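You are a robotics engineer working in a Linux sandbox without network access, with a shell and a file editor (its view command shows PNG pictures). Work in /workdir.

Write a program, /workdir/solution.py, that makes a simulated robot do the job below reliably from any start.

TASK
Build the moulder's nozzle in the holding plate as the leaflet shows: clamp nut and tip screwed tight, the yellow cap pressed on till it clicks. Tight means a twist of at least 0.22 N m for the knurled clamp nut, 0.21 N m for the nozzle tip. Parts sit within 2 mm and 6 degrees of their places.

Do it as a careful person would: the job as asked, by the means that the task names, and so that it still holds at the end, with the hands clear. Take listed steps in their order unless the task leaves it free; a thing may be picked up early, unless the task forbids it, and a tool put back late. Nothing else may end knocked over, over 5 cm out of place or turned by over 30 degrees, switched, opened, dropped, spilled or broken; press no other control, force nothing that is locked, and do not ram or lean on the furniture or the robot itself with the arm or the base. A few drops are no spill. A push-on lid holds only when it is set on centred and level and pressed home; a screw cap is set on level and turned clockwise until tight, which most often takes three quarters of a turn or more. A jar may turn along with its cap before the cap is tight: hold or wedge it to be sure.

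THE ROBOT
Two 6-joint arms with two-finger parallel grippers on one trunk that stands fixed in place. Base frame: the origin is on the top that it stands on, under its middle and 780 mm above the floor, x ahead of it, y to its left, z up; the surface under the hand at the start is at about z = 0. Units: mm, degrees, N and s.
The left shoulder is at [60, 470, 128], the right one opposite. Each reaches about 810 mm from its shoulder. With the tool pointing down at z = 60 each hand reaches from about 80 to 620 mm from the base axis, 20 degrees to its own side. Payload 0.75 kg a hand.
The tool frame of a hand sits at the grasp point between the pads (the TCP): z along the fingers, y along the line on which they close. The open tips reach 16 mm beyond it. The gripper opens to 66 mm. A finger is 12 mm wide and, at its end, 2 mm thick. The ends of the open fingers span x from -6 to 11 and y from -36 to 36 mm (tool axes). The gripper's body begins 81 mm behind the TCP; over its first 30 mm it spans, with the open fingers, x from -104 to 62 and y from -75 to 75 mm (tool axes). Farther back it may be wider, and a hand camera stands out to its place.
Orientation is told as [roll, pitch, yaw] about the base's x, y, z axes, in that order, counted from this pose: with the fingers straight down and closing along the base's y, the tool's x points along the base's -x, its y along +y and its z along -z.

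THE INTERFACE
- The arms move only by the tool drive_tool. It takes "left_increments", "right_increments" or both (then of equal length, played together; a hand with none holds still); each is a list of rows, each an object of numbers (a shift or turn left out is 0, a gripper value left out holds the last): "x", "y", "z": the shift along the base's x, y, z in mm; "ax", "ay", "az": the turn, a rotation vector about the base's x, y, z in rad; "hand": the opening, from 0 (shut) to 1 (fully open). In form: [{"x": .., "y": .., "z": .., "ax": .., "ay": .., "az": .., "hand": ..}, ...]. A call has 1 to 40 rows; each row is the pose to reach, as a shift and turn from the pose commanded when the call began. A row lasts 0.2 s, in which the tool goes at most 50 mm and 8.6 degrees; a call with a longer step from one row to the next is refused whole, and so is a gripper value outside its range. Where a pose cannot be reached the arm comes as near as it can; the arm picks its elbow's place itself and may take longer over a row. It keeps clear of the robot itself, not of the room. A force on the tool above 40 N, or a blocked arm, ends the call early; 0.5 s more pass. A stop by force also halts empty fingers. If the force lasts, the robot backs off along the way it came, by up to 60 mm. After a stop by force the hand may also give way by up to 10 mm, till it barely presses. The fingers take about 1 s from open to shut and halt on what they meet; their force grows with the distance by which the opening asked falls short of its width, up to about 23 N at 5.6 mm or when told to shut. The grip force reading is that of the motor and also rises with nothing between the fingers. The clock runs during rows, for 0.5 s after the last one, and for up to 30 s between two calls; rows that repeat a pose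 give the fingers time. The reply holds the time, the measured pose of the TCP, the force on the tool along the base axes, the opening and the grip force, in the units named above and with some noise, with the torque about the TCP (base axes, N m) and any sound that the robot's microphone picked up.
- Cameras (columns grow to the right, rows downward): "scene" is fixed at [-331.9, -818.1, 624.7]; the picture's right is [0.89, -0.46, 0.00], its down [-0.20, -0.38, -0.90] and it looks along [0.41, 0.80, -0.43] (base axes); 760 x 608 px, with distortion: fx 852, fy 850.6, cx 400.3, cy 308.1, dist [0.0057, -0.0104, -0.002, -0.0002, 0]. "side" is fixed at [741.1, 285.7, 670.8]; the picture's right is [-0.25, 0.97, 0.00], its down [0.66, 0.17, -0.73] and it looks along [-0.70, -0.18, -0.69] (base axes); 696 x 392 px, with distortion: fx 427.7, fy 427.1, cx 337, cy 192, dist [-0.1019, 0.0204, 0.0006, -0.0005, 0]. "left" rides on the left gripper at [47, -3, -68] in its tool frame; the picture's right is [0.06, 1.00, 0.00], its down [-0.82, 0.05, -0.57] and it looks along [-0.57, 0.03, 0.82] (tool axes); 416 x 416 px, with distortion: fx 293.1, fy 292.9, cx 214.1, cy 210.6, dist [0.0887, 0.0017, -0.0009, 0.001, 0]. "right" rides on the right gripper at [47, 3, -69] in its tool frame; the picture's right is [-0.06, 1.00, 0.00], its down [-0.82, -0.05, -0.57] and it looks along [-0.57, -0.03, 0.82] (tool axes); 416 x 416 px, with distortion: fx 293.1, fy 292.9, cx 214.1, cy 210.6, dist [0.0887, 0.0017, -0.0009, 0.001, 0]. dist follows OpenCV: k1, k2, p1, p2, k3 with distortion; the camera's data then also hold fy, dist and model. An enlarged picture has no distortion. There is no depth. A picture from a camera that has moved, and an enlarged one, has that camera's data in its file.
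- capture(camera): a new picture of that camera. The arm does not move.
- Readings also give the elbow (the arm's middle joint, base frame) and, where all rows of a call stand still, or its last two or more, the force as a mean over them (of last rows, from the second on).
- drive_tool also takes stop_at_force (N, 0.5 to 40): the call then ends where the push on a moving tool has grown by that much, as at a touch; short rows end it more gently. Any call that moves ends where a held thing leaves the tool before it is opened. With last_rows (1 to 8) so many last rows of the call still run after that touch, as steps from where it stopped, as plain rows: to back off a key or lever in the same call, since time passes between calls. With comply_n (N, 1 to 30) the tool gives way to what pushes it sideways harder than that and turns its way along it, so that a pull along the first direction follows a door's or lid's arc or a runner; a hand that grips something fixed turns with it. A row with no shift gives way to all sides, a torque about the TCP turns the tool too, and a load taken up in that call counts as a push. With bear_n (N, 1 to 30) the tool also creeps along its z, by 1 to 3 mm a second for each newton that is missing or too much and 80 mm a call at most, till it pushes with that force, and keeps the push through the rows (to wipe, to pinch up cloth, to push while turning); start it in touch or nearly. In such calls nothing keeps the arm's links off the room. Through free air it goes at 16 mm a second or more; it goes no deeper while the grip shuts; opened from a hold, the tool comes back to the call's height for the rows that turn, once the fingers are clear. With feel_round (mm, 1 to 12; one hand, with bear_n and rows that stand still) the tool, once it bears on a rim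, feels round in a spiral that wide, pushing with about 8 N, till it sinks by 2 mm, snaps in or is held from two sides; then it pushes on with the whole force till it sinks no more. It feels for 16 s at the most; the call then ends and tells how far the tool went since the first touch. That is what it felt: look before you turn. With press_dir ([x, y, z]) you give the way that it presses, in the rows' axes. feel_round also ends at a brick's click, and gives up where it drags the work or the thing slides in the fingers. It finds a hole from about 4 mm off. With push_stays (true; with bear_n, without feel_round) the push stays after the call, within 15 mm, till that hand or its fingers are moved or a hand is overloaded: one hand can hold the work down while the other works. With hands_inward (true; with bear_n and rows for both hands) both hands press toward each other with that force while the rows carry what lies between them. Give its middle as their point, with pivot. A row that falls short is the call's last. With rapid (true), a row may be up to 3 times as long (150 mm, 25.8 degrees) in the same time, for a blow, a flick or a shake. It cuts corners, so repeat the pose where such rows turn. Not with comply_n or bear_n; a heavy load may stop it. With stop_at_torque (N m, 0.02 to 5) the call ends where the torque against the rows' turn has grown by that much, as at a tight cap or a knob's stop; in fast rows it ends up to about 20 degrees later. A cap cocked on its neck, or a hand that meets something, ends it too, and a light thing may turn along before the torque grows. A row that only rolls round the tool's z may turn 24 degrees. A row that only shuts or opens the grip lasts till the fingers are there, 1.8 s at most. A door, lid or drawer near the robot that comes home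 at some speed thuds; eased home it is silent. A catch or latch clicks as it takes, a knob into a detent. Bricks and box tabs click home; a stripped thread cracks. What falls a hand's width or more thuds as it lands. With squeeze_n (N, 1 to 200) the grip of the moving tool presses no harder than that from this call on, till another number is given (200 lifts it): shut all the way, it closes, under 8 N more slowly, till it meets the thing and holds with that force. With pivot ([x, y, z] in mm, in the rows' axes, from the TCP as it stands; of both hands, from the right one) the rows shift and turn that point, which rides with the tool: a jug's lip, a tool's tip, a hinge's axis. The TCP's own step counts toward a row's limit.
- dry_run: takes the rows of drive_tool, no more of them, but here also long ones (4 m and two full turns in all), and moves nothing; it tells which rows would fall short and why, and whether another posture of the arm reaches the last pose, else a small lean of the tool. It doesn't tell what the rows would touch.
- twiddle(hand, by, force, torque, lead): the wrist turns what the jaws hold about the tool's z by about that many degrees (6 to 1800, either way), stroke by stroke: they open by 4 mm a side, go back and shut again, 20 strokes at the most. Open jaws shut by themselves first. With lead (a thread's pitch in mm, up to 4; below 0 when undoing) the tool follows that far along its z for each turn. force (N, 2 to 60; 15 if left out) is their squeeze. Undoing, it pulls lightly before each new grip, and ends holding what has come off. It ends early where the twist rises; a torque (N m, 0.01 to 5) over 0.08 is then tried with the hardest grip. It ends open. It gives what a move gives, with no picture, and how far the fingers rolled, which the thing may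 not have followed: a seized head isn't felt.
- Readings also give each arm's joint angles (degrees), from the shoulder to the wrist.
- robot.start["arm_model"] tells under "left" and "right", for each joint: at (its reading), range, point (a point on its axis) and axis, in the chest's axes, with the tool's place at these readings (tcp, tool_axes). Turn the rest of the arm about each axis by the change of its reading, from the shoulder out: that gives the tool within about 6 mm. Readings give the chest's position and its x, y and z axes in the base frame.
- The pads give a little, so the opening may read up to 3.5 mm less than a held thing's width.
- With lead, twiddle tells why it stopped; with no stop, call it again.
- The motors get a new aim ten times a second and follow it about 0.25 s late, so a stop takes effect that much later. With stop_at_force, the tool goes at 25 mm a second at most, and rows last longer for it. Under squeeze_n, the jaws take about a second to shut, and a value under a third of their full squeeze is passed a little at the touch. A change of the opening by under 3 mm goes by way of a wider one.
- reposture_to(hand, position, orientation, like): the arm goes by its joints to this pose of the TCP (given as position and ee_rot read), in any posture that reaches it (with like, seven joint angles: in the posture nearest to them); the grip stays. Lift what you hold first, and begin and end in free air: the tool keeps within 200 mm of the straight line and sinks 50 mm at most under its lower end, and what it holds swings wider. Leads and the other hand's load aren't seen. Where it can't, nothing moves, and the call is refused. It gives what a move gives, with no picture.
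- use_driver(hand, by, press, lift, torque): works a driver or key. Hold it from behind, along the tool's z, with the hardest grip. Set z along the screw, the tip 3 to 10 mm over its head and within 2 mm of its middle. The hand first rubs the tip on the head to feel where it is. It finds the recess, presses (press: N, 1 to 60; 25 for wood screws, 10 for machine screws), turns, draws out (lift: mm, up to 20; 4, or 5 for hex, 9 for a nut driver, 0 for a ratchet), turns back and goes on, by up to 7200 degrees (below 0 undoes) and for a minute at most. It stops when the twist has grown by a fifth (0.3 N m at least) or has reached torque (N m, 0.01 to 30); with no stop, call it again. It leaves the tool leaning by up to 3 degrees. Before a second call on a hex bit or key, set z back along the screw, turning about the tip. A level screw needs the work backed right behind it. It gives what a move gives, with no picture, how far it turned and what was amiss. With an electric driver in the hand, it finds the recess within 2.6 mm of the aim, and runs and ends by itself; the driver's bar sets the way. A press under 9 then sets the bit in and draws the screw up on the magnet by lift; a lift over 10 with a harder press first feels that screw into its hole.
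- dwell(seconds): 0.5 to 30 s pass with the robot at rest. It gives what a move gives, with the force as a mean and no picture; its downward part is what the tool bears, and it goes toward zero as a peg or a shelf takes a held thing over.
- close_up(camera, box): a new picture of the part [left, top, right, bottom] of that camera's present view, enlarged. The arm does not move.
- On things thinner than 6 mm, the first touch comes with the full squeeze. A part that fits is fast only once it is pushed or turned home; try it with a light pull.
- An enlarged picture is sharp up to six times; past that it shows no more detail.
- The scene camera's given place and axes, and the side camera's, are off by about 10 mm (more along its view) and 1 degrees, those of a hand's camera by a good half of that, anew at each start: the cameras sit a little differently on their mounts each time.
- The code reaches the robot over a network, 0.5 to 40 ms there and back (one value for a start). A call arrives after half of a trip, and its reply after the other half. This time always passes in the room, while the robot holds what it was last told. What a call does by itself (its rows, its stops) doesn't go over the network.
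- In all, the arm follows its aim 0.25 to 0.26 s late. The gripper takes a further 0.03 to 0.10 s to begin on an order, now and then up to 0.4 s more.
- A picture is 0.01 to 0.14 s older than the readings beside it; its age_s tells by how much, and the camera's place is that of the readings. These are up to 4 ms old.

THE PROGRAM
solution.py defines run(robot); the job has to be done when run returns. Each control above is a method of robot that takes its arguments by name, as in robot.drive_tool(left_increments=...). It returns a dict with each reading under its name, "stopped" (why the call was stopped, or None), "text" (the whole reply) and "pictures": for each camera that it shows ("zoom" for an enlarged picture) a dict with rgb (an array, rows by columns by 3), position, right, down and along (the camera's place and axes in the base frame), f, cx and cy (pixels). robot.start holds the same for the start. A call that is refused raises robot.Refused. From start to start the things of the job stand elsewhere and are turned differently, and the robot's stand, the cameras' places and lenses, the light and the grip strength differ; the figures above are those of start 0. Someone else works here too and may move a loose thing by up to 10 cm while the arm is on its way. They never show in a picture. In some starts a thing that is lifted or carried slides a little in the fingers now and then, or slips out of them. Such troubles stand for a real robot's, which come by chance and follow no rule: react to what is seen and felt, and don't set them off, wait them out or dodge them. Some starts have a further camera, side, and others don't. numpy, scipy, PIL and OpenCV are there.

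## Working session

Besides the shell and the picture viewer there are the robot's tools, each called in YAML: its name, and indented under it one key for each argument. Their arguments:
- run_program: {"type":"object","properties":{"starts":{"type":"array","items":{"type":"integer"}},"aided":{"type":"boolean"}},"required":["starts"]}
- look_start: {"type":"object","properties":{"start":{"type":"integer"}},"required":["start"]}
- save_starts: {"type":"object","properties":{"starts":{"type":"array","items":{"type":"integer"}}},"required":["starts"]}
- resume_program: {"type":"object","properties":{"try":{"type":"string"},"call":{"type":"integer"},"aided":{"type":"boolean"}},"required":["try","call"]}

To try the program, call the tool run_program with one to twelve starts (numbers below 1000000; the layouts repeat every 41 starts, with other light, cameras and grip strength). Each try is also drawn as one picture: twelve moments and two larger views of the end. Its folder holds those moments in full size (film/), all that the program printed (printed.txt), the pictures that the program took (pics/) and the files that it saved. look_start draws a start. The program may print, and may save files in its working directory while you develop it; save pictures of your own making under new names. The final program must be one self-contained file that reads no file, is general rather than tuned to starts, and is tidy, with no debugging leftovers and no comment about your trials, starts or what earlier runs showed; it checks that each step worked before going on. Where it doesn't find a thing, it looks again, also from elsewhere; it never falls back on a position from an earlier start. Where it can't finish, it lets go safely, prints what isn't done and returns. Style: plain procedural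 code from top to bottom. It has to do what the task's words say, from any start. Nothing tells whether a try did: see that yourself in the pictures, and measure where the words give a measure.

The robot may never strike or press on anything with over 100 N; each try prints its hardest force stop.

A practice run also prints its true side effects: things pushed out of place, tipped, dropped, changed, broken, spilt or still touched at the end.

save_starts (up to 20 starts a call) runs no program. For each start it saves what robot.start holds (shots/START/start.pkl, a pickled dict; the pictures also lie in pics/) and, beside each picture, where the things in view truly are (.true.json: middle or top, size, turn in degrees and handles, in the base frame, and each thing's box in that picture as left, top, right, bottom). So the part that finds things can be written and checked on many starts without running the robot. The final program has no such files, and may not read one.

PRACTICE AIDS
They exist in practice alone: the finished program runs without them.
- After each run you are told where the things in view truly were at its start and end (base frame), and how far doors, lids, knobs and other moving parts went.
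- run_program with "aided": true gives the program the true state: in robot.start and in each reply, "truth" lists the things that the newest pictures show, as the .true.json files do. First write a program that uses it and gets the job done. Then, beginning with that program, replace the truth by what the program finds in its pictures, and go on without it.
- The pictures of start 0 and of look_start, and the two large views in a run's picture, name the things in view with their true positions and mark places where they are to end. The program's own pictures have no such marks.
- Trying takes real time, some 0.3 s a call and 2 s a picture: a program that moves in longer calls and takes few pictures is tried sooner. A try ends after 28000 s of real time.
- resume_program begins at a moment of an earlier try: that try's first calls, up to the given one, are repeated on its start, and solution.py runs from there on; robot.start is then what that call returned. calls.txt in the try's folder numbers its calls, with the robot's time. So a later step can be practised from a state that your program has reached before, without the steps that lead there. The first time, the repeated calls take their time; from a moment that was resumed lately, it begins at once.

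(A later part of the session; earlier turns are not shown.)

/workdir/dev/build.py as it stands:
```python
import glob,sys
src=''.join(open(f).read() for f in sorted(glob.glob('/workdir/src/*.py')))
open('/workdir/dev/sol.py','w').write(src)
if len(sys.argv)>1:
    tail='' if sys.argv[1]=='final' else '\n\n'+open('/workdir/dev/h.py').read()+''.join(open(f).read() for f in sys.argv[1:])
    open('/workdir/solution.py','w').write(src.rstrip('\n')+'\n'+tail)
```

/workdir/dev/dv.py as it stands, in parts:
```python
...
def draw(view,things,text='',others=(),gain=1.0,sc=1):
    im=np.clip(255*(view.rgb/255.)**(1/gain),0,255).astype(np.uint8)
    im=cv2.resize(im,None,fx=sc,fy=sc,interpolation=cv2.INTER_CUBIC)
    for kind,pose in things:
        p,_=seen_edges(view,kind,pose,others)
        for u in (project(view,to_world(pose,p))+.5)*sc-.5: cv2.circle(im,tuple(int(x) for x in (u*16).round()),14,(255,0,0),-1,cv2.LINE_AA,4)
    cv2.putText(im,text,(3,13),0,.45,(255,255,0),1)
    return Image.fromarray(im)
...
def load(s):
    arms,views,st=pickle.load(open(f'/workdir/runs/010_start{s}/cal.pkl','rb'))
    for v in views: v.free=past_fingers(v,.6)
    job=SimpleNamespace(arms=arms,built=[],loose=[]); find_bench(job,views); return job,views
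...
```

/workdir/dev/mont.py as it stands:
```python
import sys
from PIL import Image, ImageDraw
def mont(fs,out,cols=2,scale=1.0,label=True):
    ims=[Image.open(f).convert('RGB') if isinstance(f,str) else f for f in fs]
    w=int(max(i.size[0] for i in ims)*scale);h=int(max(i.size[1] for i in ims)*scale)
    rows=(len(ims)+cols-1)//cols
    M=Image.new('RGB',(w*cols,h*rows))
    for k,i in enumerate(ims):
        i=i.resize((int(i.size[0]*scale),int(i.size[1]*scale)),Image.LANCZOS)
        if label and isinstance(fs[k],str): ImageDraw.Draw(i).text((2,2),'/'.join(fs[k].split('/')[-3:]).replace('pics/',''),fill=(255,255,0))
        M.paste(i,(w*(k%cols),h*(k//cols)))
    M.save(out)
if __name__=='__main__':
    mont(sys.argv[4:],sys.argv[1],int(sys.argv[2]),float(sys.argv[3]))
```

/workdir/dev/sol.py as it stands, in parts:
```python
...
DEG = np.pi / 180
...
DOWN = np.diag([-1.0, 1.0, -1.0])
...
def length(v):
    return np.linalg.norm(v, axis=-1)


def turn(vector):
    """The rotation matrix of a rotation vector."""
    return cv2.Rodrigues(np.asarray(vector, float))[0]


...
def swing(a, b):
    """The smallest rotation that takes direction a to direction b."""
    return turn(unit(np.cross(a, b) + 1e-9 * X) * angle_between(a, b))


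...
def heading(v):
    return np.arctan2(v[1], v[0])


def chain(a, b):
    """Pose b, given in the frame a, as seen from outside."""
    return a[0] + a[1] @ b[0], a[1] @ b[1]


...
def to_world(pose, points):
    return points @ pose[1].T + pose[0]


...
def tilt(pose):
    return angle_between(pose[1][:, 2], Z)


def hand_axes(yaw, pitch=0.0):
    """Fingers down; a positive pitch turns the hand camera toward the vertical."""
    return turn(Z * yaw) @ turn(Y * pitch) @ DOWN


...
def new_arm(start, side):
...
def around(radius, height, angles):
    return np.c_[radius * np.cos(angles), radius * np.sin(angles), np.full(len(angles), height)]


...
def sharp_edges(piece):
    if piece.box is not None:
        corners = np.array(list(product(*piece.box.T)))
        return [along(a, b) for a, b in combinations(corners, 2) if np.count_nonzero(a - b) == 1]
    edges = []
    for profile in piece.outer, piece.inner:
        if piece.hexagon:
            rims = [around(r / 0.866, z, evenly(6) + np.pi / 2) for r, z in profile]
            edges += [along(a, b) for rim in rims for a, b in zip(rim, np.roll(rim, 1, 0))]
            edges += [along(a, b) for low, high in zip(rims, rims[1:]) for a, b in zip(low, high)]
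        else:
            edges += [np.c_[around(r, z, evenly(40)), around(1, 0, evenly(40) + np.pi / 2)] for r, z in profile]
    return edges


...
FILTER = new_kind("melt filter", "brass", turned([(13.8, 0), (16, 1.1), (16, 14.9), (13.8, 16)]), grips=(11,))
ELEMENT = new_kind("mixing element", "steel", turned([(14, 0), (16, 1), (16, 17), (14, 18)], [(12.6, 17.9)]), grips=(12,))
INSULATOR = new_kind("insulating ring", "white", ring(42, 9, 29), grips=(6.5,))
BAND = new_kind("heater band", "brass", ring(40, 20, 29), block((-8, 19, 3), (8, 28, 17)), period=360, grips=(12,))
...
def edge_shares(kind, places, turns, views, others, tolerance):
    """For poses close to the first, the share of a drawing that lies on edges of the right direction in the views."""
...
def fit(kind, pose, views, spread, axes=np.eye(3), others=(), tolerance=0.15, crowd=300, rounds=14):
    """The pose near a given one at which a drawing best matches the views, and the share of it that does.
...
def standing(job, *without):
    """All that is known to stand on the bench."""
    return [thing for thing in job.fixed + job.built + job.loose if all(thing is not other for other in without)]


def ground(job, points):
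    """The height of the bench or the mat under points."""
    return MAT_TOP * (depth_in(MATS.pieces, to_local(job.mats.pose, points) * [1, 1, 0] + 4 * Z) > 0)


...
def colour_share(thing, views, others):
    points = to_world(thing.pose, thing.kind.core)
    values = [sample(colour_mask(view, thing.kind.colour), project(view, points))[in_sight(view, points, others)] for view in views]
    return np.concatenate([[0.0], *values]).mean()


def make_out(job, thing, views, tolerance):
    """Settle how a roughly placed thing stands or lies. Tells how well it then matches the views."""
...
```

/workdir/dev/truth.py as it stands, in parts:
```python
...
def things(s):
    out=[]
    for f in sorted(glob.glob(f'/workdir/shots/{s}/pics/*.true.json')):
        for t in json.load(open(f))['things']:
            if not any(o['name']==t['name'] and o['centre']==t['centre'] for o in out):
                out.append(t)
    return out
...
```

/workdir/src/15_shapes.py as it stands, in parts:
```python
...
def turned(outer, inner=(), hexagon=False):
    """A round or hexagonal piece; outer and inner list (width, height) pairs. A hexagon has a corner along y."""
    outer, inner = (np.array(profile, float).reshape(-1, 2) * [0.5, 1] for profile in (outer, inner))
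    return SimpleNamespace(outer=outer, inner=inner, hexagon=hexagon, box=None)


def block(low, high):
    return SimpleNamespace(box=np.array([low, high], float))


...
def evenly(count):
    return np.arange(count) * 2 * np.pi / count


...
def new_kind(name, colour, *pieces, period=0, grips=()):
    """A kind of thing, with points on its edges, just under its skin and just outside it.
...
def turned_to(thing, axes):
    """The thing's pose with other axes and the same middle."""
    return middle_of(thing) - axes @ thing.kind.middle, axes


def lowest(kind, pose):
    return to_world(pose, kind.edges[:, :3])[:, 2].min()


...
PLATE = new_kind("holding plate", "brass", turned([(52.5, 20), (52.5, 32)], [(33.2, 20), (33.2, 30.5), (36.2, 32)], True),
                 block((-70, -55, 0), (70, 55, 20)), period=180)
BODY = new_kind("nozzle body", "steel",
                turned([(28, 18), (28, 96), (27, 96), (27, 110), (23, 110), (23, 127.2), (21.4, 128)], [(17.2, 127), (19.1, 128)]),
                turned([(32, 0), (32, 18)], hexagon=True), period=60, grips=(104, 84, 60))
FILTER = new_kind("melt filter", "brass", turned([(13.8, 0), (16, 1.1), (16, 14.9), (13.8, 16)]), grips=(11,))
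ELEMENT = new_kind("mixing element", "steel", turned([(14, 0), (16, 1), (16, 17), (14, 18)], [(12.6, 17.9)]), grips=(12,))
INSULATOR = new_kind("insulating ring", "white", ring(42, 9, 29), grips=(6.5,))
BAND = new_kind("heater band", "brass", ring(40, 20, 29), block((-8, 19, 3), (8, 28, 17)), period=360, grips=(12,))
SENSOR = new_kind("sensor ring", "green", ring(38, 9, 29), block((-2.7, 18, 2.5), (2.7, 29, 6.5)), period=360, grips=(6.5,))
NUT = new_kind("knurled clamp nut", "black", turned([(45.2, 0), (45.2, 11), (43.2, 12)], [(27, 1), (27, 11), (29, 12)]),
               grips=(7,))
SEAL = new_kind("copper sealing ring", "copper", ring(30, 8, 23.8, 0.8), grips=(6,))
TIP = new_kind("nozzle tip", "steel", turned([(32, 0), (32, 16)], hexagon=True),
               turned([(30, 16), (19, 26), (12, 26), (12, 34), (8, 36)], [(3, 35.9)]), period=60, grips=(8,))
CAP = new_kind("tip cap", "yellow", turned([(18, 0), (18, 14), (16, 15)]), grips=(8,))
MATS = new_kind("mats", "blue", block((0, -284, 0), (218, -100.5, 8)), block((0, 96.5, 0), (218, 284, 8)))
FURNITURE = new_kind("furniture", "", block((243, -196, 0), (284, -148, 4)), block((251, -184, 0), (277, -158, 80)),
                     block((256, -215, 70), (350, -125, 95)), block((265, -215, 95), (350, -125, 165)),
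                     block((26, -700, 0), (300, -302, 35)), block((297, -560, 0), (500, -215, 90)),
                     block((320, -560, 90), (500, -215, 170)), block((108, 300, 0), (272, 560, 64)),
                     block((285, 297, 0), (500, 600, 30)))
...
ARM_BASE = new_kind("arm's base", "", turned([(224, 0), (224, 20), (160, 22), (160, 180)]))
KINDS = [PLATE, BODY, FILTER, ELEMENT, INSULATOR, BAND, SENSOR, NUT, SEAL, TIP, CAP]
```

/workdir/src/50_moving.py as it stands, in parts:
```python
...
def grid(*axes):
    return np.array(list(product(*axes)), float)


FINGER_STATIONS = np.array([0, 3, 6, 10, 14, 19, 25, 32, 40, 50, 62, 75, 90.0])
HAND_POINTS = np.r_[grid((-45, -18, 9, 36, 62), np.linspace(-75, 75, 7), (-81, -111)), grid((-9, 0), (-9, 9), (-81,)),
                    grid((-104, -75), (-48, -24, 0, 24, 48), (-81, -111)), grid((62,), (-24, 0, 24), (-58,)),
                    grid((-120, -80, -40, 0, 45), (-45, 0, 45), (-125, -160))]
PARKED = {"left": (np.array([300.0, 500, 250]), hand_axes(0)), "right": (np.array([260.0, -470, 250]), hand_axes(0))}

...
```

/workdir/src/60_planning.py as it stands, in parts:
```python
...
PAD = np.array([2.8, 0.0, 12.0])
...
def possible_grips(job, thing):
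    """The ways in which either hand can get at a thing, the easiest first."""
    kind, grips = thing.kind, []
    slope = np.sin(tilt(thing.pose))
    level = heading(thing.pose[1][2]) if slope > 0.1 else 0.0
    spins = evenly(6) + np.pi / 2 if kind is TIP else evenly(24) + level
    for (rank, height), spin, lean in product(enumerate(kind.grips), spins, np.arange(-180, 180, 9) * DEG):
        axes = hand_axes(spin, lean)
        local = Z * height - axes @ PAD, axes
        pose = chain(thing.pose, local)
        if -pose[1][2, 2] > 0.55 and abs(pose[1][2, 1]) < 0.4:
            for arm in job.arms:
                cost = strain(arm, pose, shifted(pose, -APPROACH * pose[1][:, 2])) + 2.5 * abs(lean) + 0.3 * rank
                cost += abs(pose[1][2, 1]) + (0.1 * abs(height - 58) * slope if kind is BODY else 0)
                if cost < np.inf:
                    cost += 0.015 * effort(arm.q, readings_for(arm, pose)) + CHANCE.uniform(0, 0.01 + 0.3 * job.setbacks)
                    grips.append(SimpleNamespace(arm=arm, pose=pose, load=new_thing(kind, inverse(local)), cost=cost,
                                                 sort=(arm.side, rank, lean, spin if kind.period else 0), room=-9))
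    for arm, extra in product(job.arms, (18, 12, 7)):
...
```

View /workdir/dev/a.png

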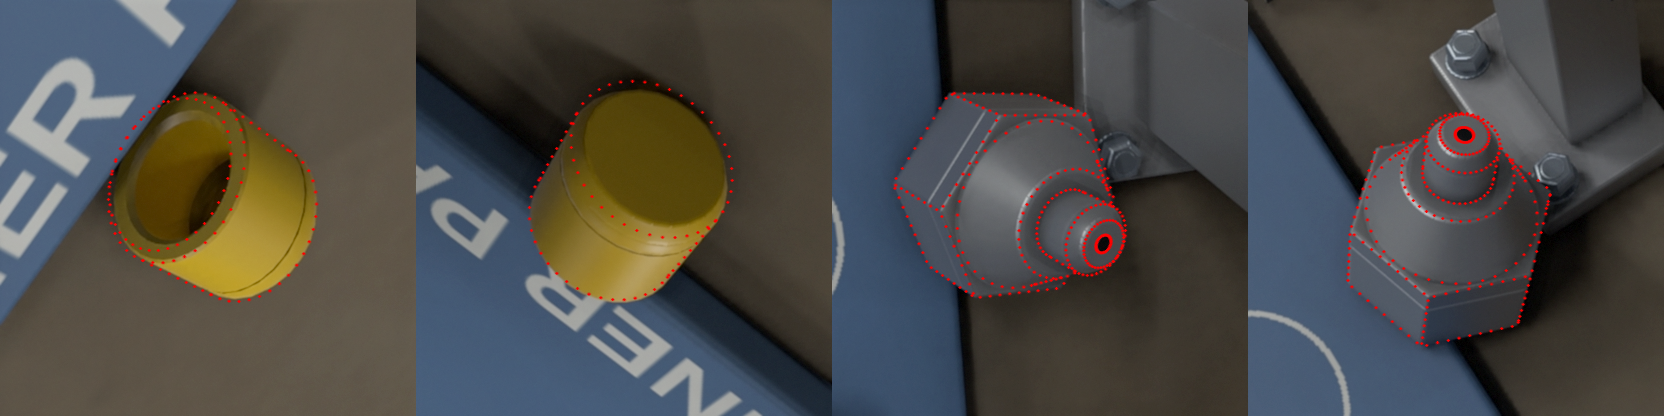

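```bash
cd /workdir && python3 - <<'E'
import re
def sub(f,a,b,n=1):
    s=open(f).read(); assert a in s,(f,a); open(f,'w').write(s.replace(a,b) if n==0 else s.replace(a,b,n))
f='src/15_shapes.py'
sub(f,'''CAP = new_kind("tip cap", "yellow", turned([(18, 0), (18, 14), (16, 15)]), grips=(8,))''',
'''CAP = new_kind("tip cap", "yellow",
               turned([(18, 0), (18, 12), (17.6, 13.8), (15.2, 15)], [(14.6, 0), (12.6, 1), (12.6, 11), (0, 11.1)]), grips=(8,))''')
sub(f,'''block((256, -215, 70), (350, -125, 95)), block((265, -215, 95), (350, -125, 165)),
                     block((26, -700, 0), (300, -302, 35)), block((297, -560, 0), (500, -215, 90)),
                     block((320, -560, 90), (500, -215, 170)), block((108, 300, 0), (272, 560, 64)),''',
'''block((259, -215, 70), (350, -125, 95)), block((265, -215, 95), (350, -125, 172)),
                     block((26, -700, 0), (300, -302, 35)), block((297, -560, 0), (500, -215, 12)),
                     block((336, -560, 0), (500, -205, 178)), block((108, 300, 0), (272, 560, 64)),''')
sub(f,'''KINDS = [PLATE, BODY, FILTER, ELEMENT, INSULATOR, BAND, SENSOR, NUT, SEAL, TIP, CAP]''',
'''KINDS = [PLATE, BAND, SENSOR, INSULATOR, SEAL, CAP, FILTER, TIP, BODY, NUT, ELEMENT]
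ONE_WAY_UP = BODY.name, TIP.name, CAP.name''')
f='src/50_moving.py'
s=open(f).read(); a=s.index('HAND_POINTS ='); b=s.index('PARKED =')
s=s[:a]+'''HAND_POINTS = np.r_[grid((-22, 0, 22), np.linspace(-75, 75, 9), (-85, -105)), grid((36, 58), (-16, 0, 16), (-66, -90)),
                    grid((-104, -80, -56), (-30, 0, 30), (-104,)), grid((-115, -75, -35, 5, 45), (-35, 0, 35), (-125, -160))]
'''+s[b:]
open(f,'w').write(s)
f='src/60_planning.py'
sub(f,'''    kind, grips = thing.kind, []
    slope = np.sin(tilt(thing.pose))
    level = heading(thing.pose[1][2]) if slope > 0.1 else 0.0
    spins = evenly(6) + np.pi / 2 if kind is TIP else evenly(24) + level
    for (rank, height), spin, lean in product(enumerate(kind.grips), spins, np.arange(-180, 180, 9) * DEG):
        axes = hand_axes(spin, lean)
        local = Z * height - axes @ PAD, axes
        pose = chain(thing.pose, local)
''','''    kind, grips = thing.kind, []
    slope = np.sin(tilt(thing.pose))
    ends = [thing.pose] + [upended(thing)] * (kind.name not in ONE_WAY_UP and slope > 0.7)
    spins = evenly(6) + np.pi / 2 if kind is TIP else evenly(24)
    for end, (rank, height), spin, lean in product(ends, enumerate(kind.grips), spins, np.arange(-180, 180, 9) * DEG):
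        axes = hand_axes(spin + (heading(end[1][2]) if slope > 0.1 and kind is not TIP else 0), lean)
        local = Z * height - axes @ PAD, axes
        pose = chain(end, local)
''')
sub('src/15_shapes.py','''def lowest(kind''','''def upended(thing):
    return turned_to(thing, thing.pose[1] @ DOWN)


def lowest(kind''')
E
cat > dev/ed.py <<'E'
def sub(f,a,b,n=1):
    f='/workdir/src/'+[x for x in __import__('os').listdir('/workdir/src') if x.startswith(str(f))][0]
    s=open(f).read(); assert a in s,(f,a); open(f,'w').write(s.replace(a,b) if n==0 else s.replace(a,b,n))
def func(f,name,new):
    import re
    f='/workdir/src/'+[x for x in __import__('os').listdir('/workdir/src') if x.startswith(str(f))][0]
    s=open(f).read(); a=s.index(f'def {name}('); b=s.index('\n\n\n',a)
    open(f,'w').write(s[:a]+new.strip('\n')+s[b:] if new.strip() else s[:a]+s[b+3:])
E
python3 dev/build.py; cd dev; cat > r1.py <<'E'
from dv import *
job,views,extra=pickle.load(open('../runs/019_start16/job.pkl','rb'))
ims=[]
for t in job.loose:
    if t.kind.name==CAP.name:
        t.kind=CAP
        for k in range(4): print(make_out(job,t,t.views,.25),t.pose[1][:,2], fit(CAP,upended(t),t.views,(1,1,1,4,4,4),tolerance=.25)[1],fit(CAP,t.pose,t.views,(1,1,1,4,4,4),tolerance=.25)[1])
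        for v in t.views: ims.append(draw(v,[(t.kind,t.pose)],'',(),1.3,1))
mont(ims,'a.png',2,1.0)
E
OMP_NUM_THREADS=1 python3 r1.py;  (OMP_NUM_THREADS=1 python3 p1.py 1 7 14 17 28 30 15 18 > a.txt &  OMP_NUM_THREADS=1 python3 p1.py 1 19 21 23 0 11 12 33 16 > b.txt; wait); cat a.txt b.txt
```

```text
0.37613233894459774 [1.   0.04 0.01] 0.6917292127998456 0.488589259310487
0.365531181133755 [1.   0.04 0.02] 0.6897490937723191 0.48742245454336347
0.5713257464341568 [-1.   -0.03  0.04] 0.48147371523722504 0.6902759062702928
0.5756266721366665 [-1.   -0.03  0.06] 0.4860327544971022 0.6908054598135894Traceback (most recent call last):
  File "/workdir/dev/p1.py", line 28, in <module>
    th=job.wanted=c[0]; g=choose_grip(job,th,st); job.loose=[t for t in job.loose if t is not th]
                          ~~~~~~~~~~~^^^^^^^^^^^
  File "/workdir/dev/sol.py", line 1113, in choose_grip
    grips = possible_grips(job, thing)
  File "/workdir/dev/sol.py", line 1084, in possible_grips
    ends = [thing.pose] + [upended(thing)] * (kind.name not in ONE_WAY_UP and slope > 0.7)
                          ~~~~~~~~~~~~~~~~~^~~~~~~~~~~~~~~~~~~~~~~~~~~~~~~~~~~~~~~~~~~~~~~
TypeError: can't multiply sequence by non-int of type 'numpy.bool'
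Traceback (most recent call last):
  File "/workdir/dev/p1.py", line 28, in <module>
    th=job.wanted=c[0]; g=choose_grip(job,th,st); job.loose=[t for t in job.loose if t is not th]
                          ~~~~~~~~~~~^^^^^^^^^^^
  File "/workdir/dev/sol.py", line 1113, in choose_grip
    grips = possible_grips(job, thing)
  File "/workdir/dev/sol.py", line 1084, in possible_grips
    ends = [thing.pose] + [upended(thing)] * (kind.name not in ONE_WAY_UP and slope > 0.7)
                          ~~~~~~~~~~~~~~~~~^~~~~~~~~~~~~~~~~~~~~~~~~~~~~~~~~~~~~~~~~~~~~~~
TypeError: can't multiply sequence by non-int of type 'numpy.bool'
```

View /workdir/dev/a.png

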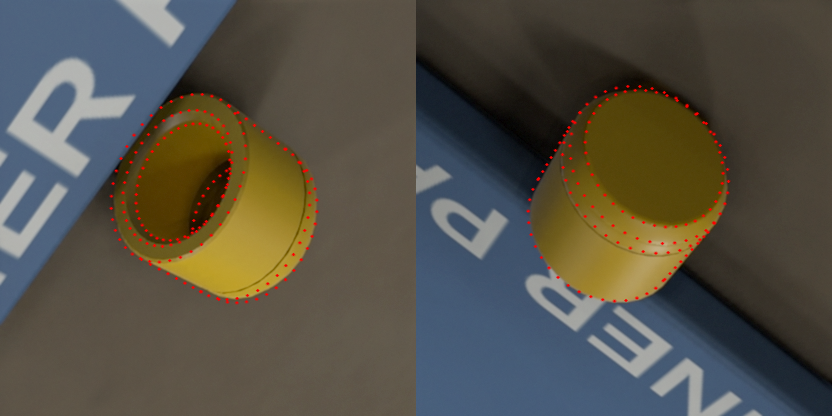

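```bash
cd /workdir/dev && python3 - <<'E'
from ed import *
sub(60,'''[thing.pose] + [upended(thing)] * (kind.name not in ONE_WAY_UP and slope > 0.7)''','''[thing.pose, upended(thing)] if kind.name not in ONE_WAY_UP and slope > 0.7 else [thing.pose]''')
sub(15,'''evenly(40) + np.pi / 2)] for r, z in profile]''','''evenly(40) + np.pi / 2)] for r, z in profile if r]''')
sub(15,'''ELEMENT = new_kind("mixing element", "steel", turned([(14, 0), (16, 1), (16, 17), (14, 18)], [(12.6, 17.9)]), grips=(12,))''',
'''ELEMENT = new_kind("mixing element", "steel",
                   turned([(14, 0), (16, 1), (16, 17), (14, 18)], [(12.6, 0.1), (0, 0.2), (0, 17.8), (12.6, 17.9)]), grips=(12,))''')
func(40,'make_out','''
def likeness(job, thing, views, tolerance):
    """How much better a thing matches the views where it is than just beside, less what speaks against it."""
    others = standing(job, thing)
    places = thing.pose[0] + np.r_[[0 * Z], around(4, 0, evenly(12)), around(7, 0, evenly(12))]
    shares = edge_shares(thing.kind, places, np.array([thing.pose[1]] * len(places)), views, others, tolerance)
    points = to_world(thing.pose, thing.kind.edges[:, :3])
    sunk = ground(job, points).min() - points[:, 2].min()
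    return (shares[0] - shares[1:].mean()) * min(1.0, colour_share(thing, views, others) + 0.4) - 0.03 * max(sunk - 3.5, 0)


def make_out(job, thing, views, tolerance):
    """Settle how a roughly placed thing stands or lies. Tells how well it then matches the views."""
    kind, rough, others = thing.kind, thing.pose[1], standing(job, thing)

    def take_best(attitudes, shift, keep):
        tried = [fit(kind, turned_to(thing, axes), views, (shift,) * 3 + (3, 3, 3), others=others, tolerance=0.5 + shift / 4,
                     crowd=60, rounds=2) for axes in attitudes]
        sway = min(6, 150 / kind.size)
        tried = [fit(kind, pose, views, (1.2, 1.2, 1.5, sway, sway, sway if kind.period else 0), pose[1], others, tolerance, 120, 9)
                 for pose, _ in sorted(tried, key=lambda entry: -entry[1])[:keep]]
        thing.pose = max(tried, key=lambda entry: entry[1])[0]

    directions = [Z] if kind is PLATE else [rough[:, 2], -rough[:, 2], Z]
    if kind.size < 40:
        directions += [-Z, *around(0.34, 0.94, evenly(5)), *around(1, 0, evenly(12 if kind is TIP else 9))]
    take_best([swing(rough[:, 2], direction) @ rough for direction in directions
               if direction[2] >= 0 or kind.name in ONE_WAY_UP], 2.5 + kind.size / 30, 3)
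    if kind is CAP:
        take_best([thing.pose[1], upended(thing)[1]], 0.7, 2)
    if kind.period:
        take_best([thing.pose[1] @ turn(Z * spin) for spin in np.arange(0, kind.period - 0.1, 12 * DEG)], 0.7, 2)
    return likeness(job, thing, views, tolerance)
''')
E
python3 build.py; (OMP_NUM_THREADS=1 python3 p1.py 1 7 14 17 28 30 15 18 > a.txt &  OMP_NUM_THREADS=1 python3 p1.py 1 19 21 23 0 11 12 33 16 > b.txt; wait); cat a.txt b.txt
```

```text
7 ele@90:r36,r9 ele@90:r54,r4 ele:l0,r4 tip:r18,r9 cap:r18,r9 13s
14 bod@71:r63,r3 cap:l36,r-2 13s
17 bod@73:r81,r0 ele:r36,r9 10s
28 bod@91:l72,r9 ele@90:NONE ele:r18,r9 cap:r18,r9 10s
30 fil@90:r54,r7 ele:r18,r9 ele@90:r45,r5 cap:r18,r9 11s
15 bod@12:r36,r6 13s
18 bod@37:r63,r8 10s
19 ele@90:r45,r6 13s
21 bod:r0,r9,set0 ele@90:r45,r5 ele:r36,r9 cap:l27,r9 11s
23 ele:l27,r9 tip@23:r54,r5 cap:l18,r9 11s
0 bod@91:r45,r8 cap:l27,r9 10s
11 bod@91:r45,r9 cap:r18,r9 10s
12 bod@91:r36,r9 cop@25:r54,r6 11s
33 bod@91:r36,r9 cop@25:l18,r9 11s
16 tip@19:r45,r6 cap@89:r45,r9 12s
```

```bash
cd /workdir/dev && cat > r1.py <<'E'
from dv import *
out=[]
for s in list(range(44))+[82,83]:
    st=pickle.load(open(f'../shots/{s}/start.pkl','rb'))
    pl=[t for t in truth.things(s) if t['name']==PLATE.name][0]
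    d=[length((new_arm(st,x).shoulder-pl['centre'])[:2]) for x in('left','right')]
    out.append((round(min(d)),s,pl['centre'][:2],pl['yaw']))
print(sorted(out,reverse=True)[:12]); print([o for o in out if o[1] in(0,41,82,1,42,83)]); print([o[3] for o in out])
E
python3 r1.py; cat ../runs/019_start*/log.txt | grep -v inspect | grep -o ' 0\.[0-9][0-9] \[' | tr -d ' [' | sort | cut -c1-3 | uniq -c; cut -c1-200 ../runs/019_start28/log.txt; ls ../runs/015_start3/fits | tail -30; grep -h heard ../runs/01*_start3/replies.txt | cut -c1-20,200- | head
```

```text
[(536, 20, [317.0, 0.0], -92.0), (534, 28, [321.0, 4.0], -87.0), (534, 8, [316.0, 1.0], 92.0), (529, 11, [313.0, 5.0], -92.0), (526, 10, [302.0, 3.0], -89.0), (521, 37, [285.0, 0.0], -90.0), (521, 35, [285.0, 0.0], -90.0), (521, 30, [296.0, 5.0], 16.0), (521, 29, [285.0, 0.0], -90.0), (521, 27, [285.0, 0.0], -90.0), (521, 14, [285.0, 0.0], -90.0), (521, 12, [285.0, 0.0], -90.0)]
[(424, 0, [274.0, 104.0], -91.0), (507, 1, [261.0, 5.0], -93.0), (424, 41, [274.0, 104.0], -91.0), (507, 42, [261.0, 5.0], -93.0), (424, 82, [274.0, 104.0], -91.0), (507, 83, [261.0, 5.0], -93.0)]
[-91.0, -93.0, -28.0, -180.0, -90.0, -90.0, -89.0, -90.0, 92.0, -90.0, -89.0, -92.0, -90.0, 5.0, -90.0, -93.0, -90.0, -90.0, -90.0, -88.0, -92.0, -90.0, 2.0, -92.0, -89.0, -90.0, -87.0, -90.0, -87.0, -90.0, 16.0, -90.0, 174.0, 174.0, -93.0, -90.0, -90.0, -90.0, -93.0, -91.0, -89.0, -91.0, -93.0, -28.0, -91.0, -93.0]
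     10 0.1
      9 0.2
     71 0.3
     57 0.4
     23 0.5
      1 0.6
[30 23s] True True [173.09  -1.42   0.  ]
[39 52s] holding plate 0.37 [321.   3.  16.] 0;
[39 52s] heater band 0.43 [214. 220.  18.] 179; 0.36 [361. 237.  19.] 177; 0.34 [289. 238.  19.] 2;
[39 52s] sensor ring 0.34 [278. 153.  13.] 1;
[39 52s] insulating ring 0.38 [221. 144.  12.] 179;
[39 52s] copper sealing ring 0.52 [ 266. -151.   12.] 178;
[39 52s] tip cap 0.60 [ 79. -68.   8.] 0;
[39 52s] melt filter 0.52 [176. -39.   8.] 176;
[39 52s] nozzle tip 0.31 [ 192. -142.   26.] 0; 0.17 [126.  97.  17.] 90;
[39 52s] nozzle body 0.38 [80. 93. 15.] 91;
[39 52s] knurled clamp nut 0.30 [360. 144.  15.] 3;
[39 52s] mixing element 0.47 [ 116. -108.    9.] 179; 0.44 [ 351. -196.   19.] 176; 0.36 [ 232. -274.   17.] 176; 0.36 [ 412. -126.   10.] 88;
[44 92s] inspect nozzle body 0.45 [80.34 92.35 15.37] 91.5
[49 105s] inspect mixing element 0.63 [ 411.51 -125.7     8.3 ] 90.42
0035_000.jpg
0041_001.jpg
0043_002.jpg
0044_003.jpg
0057_004.jpg
0060_005.jpg
0066_006.jpg
0068_007.jpg
0069_008.jpg
0078_009.jpg
0080_010.jpg
0085_011.jpg
0087_012.jpg
0088_013.jpg
0094_014.jpg
0097_015.jpg
0104_016.jpg
0106_017.jpg
0107_018.jpg
0115_019.jpg
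0117_020.jpg
0123_021.jpg
0125_022.jpg
0126_023.jpg
0138_024.jpg
0140_025.jpg
0147_026.jpg
0149_027.jpg
0150_028.jpg
0157_029.jpg
519 873.0 drive_tool
```

```bash
cd /workdir && grep -h "out of reach" runs/*/replies.txt | cut -c1-700 | head -5; python3 - <<'E'
import pickle
st=pickle.load(open('shots/0/start.pkl','rb')); print(st['arm_model']['left']['range'])
import glob
print([pickle.load(open(f'shots/{s}/start.pkl','rb'))['right_joint angles'][3] for s in range(12)])
E
cd dev; python3 mont.py a.png 4 0.8 ../runs/015_start3/fits/{0041_001,0044_003,0068_007,0069_008,0087_012,0088_013,0107_018,0150_028}.jpg
```

```text
56 74.6 drive_tool {'right_increments': 8} ([309.0, 7.5, 195.4], [0.7, 1.4, 66.5], [-3.5, -3.9, -0.9], [0.2, -0.17, -0.04], 59.9) None ['right hand out of reach, approached as far as the arm can: row 7 (row 7: the arm is stretched; short by 13.0 mm and 1.0 degrees)']
105 150.1 drive_tool {'right_increments': 18} ([274.9, 14.9, 189.9], [0.0, 4.9, 47.3], [-2.1, -4.4, -0.7], [0.14, -0.15, -0.07], 14.9) None ['right hand out of reach, approached as far as the arm can: row 15 (row 15: the arm is stretched; short by 22.0 mm and 4.0 degrees)']
124 179.1 drive_tool {'right_increments': 16} ([308.5, 3.1, 187.6], [1.0, 4.1, 48.1], [-2.6, -4.3, -1.8], [0.15, -0.13, -0.03], 14.4) None ['right hand out of reach, approached as far as the arm can: row 13 (row 13: the arm is stretched; short by 6.0 mm and 4.0 degrees)']
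139 200.4 drive_tool {'right_increments': 16} ([304.7, -1.6, 210.5], [0.4, 2.3, 55.3], [-1.2, -2.3, -0.7], [0.22, -0.04, 0.03], 40.5) None ['right hand out of reach, approached as far as the arm can: row 1 (row 1: the arm is stretched; short by 8.0 mm and 1.0 degrees)']
148 219.5 drive_tool {'right_increments': 16} ([307.6, 4.4, 180.7], [0.0, 4.4, 51.5], [2.5, 6.5, 0.9], [-0.17, 0.16, 0.0], 14.7) None ['right hand out of reach, approached as far as the arm can: row 14 (row 14: the arm is stretched; short by 7.0 mm and 4.0 degrees)']
[[-175.0, 175.0], [-104.0, 70.0], [0.0, 0.0], [2.0, 178.0], [-175.0, 175.0], [-105.0, 126.0], [-175.0, 175.0]]
[24.9, 61.8, 79.5, 81.2, 69.1, 60.2, 31.2, 83.0, 80.4, 58.8, 82.8, 80.2]
```

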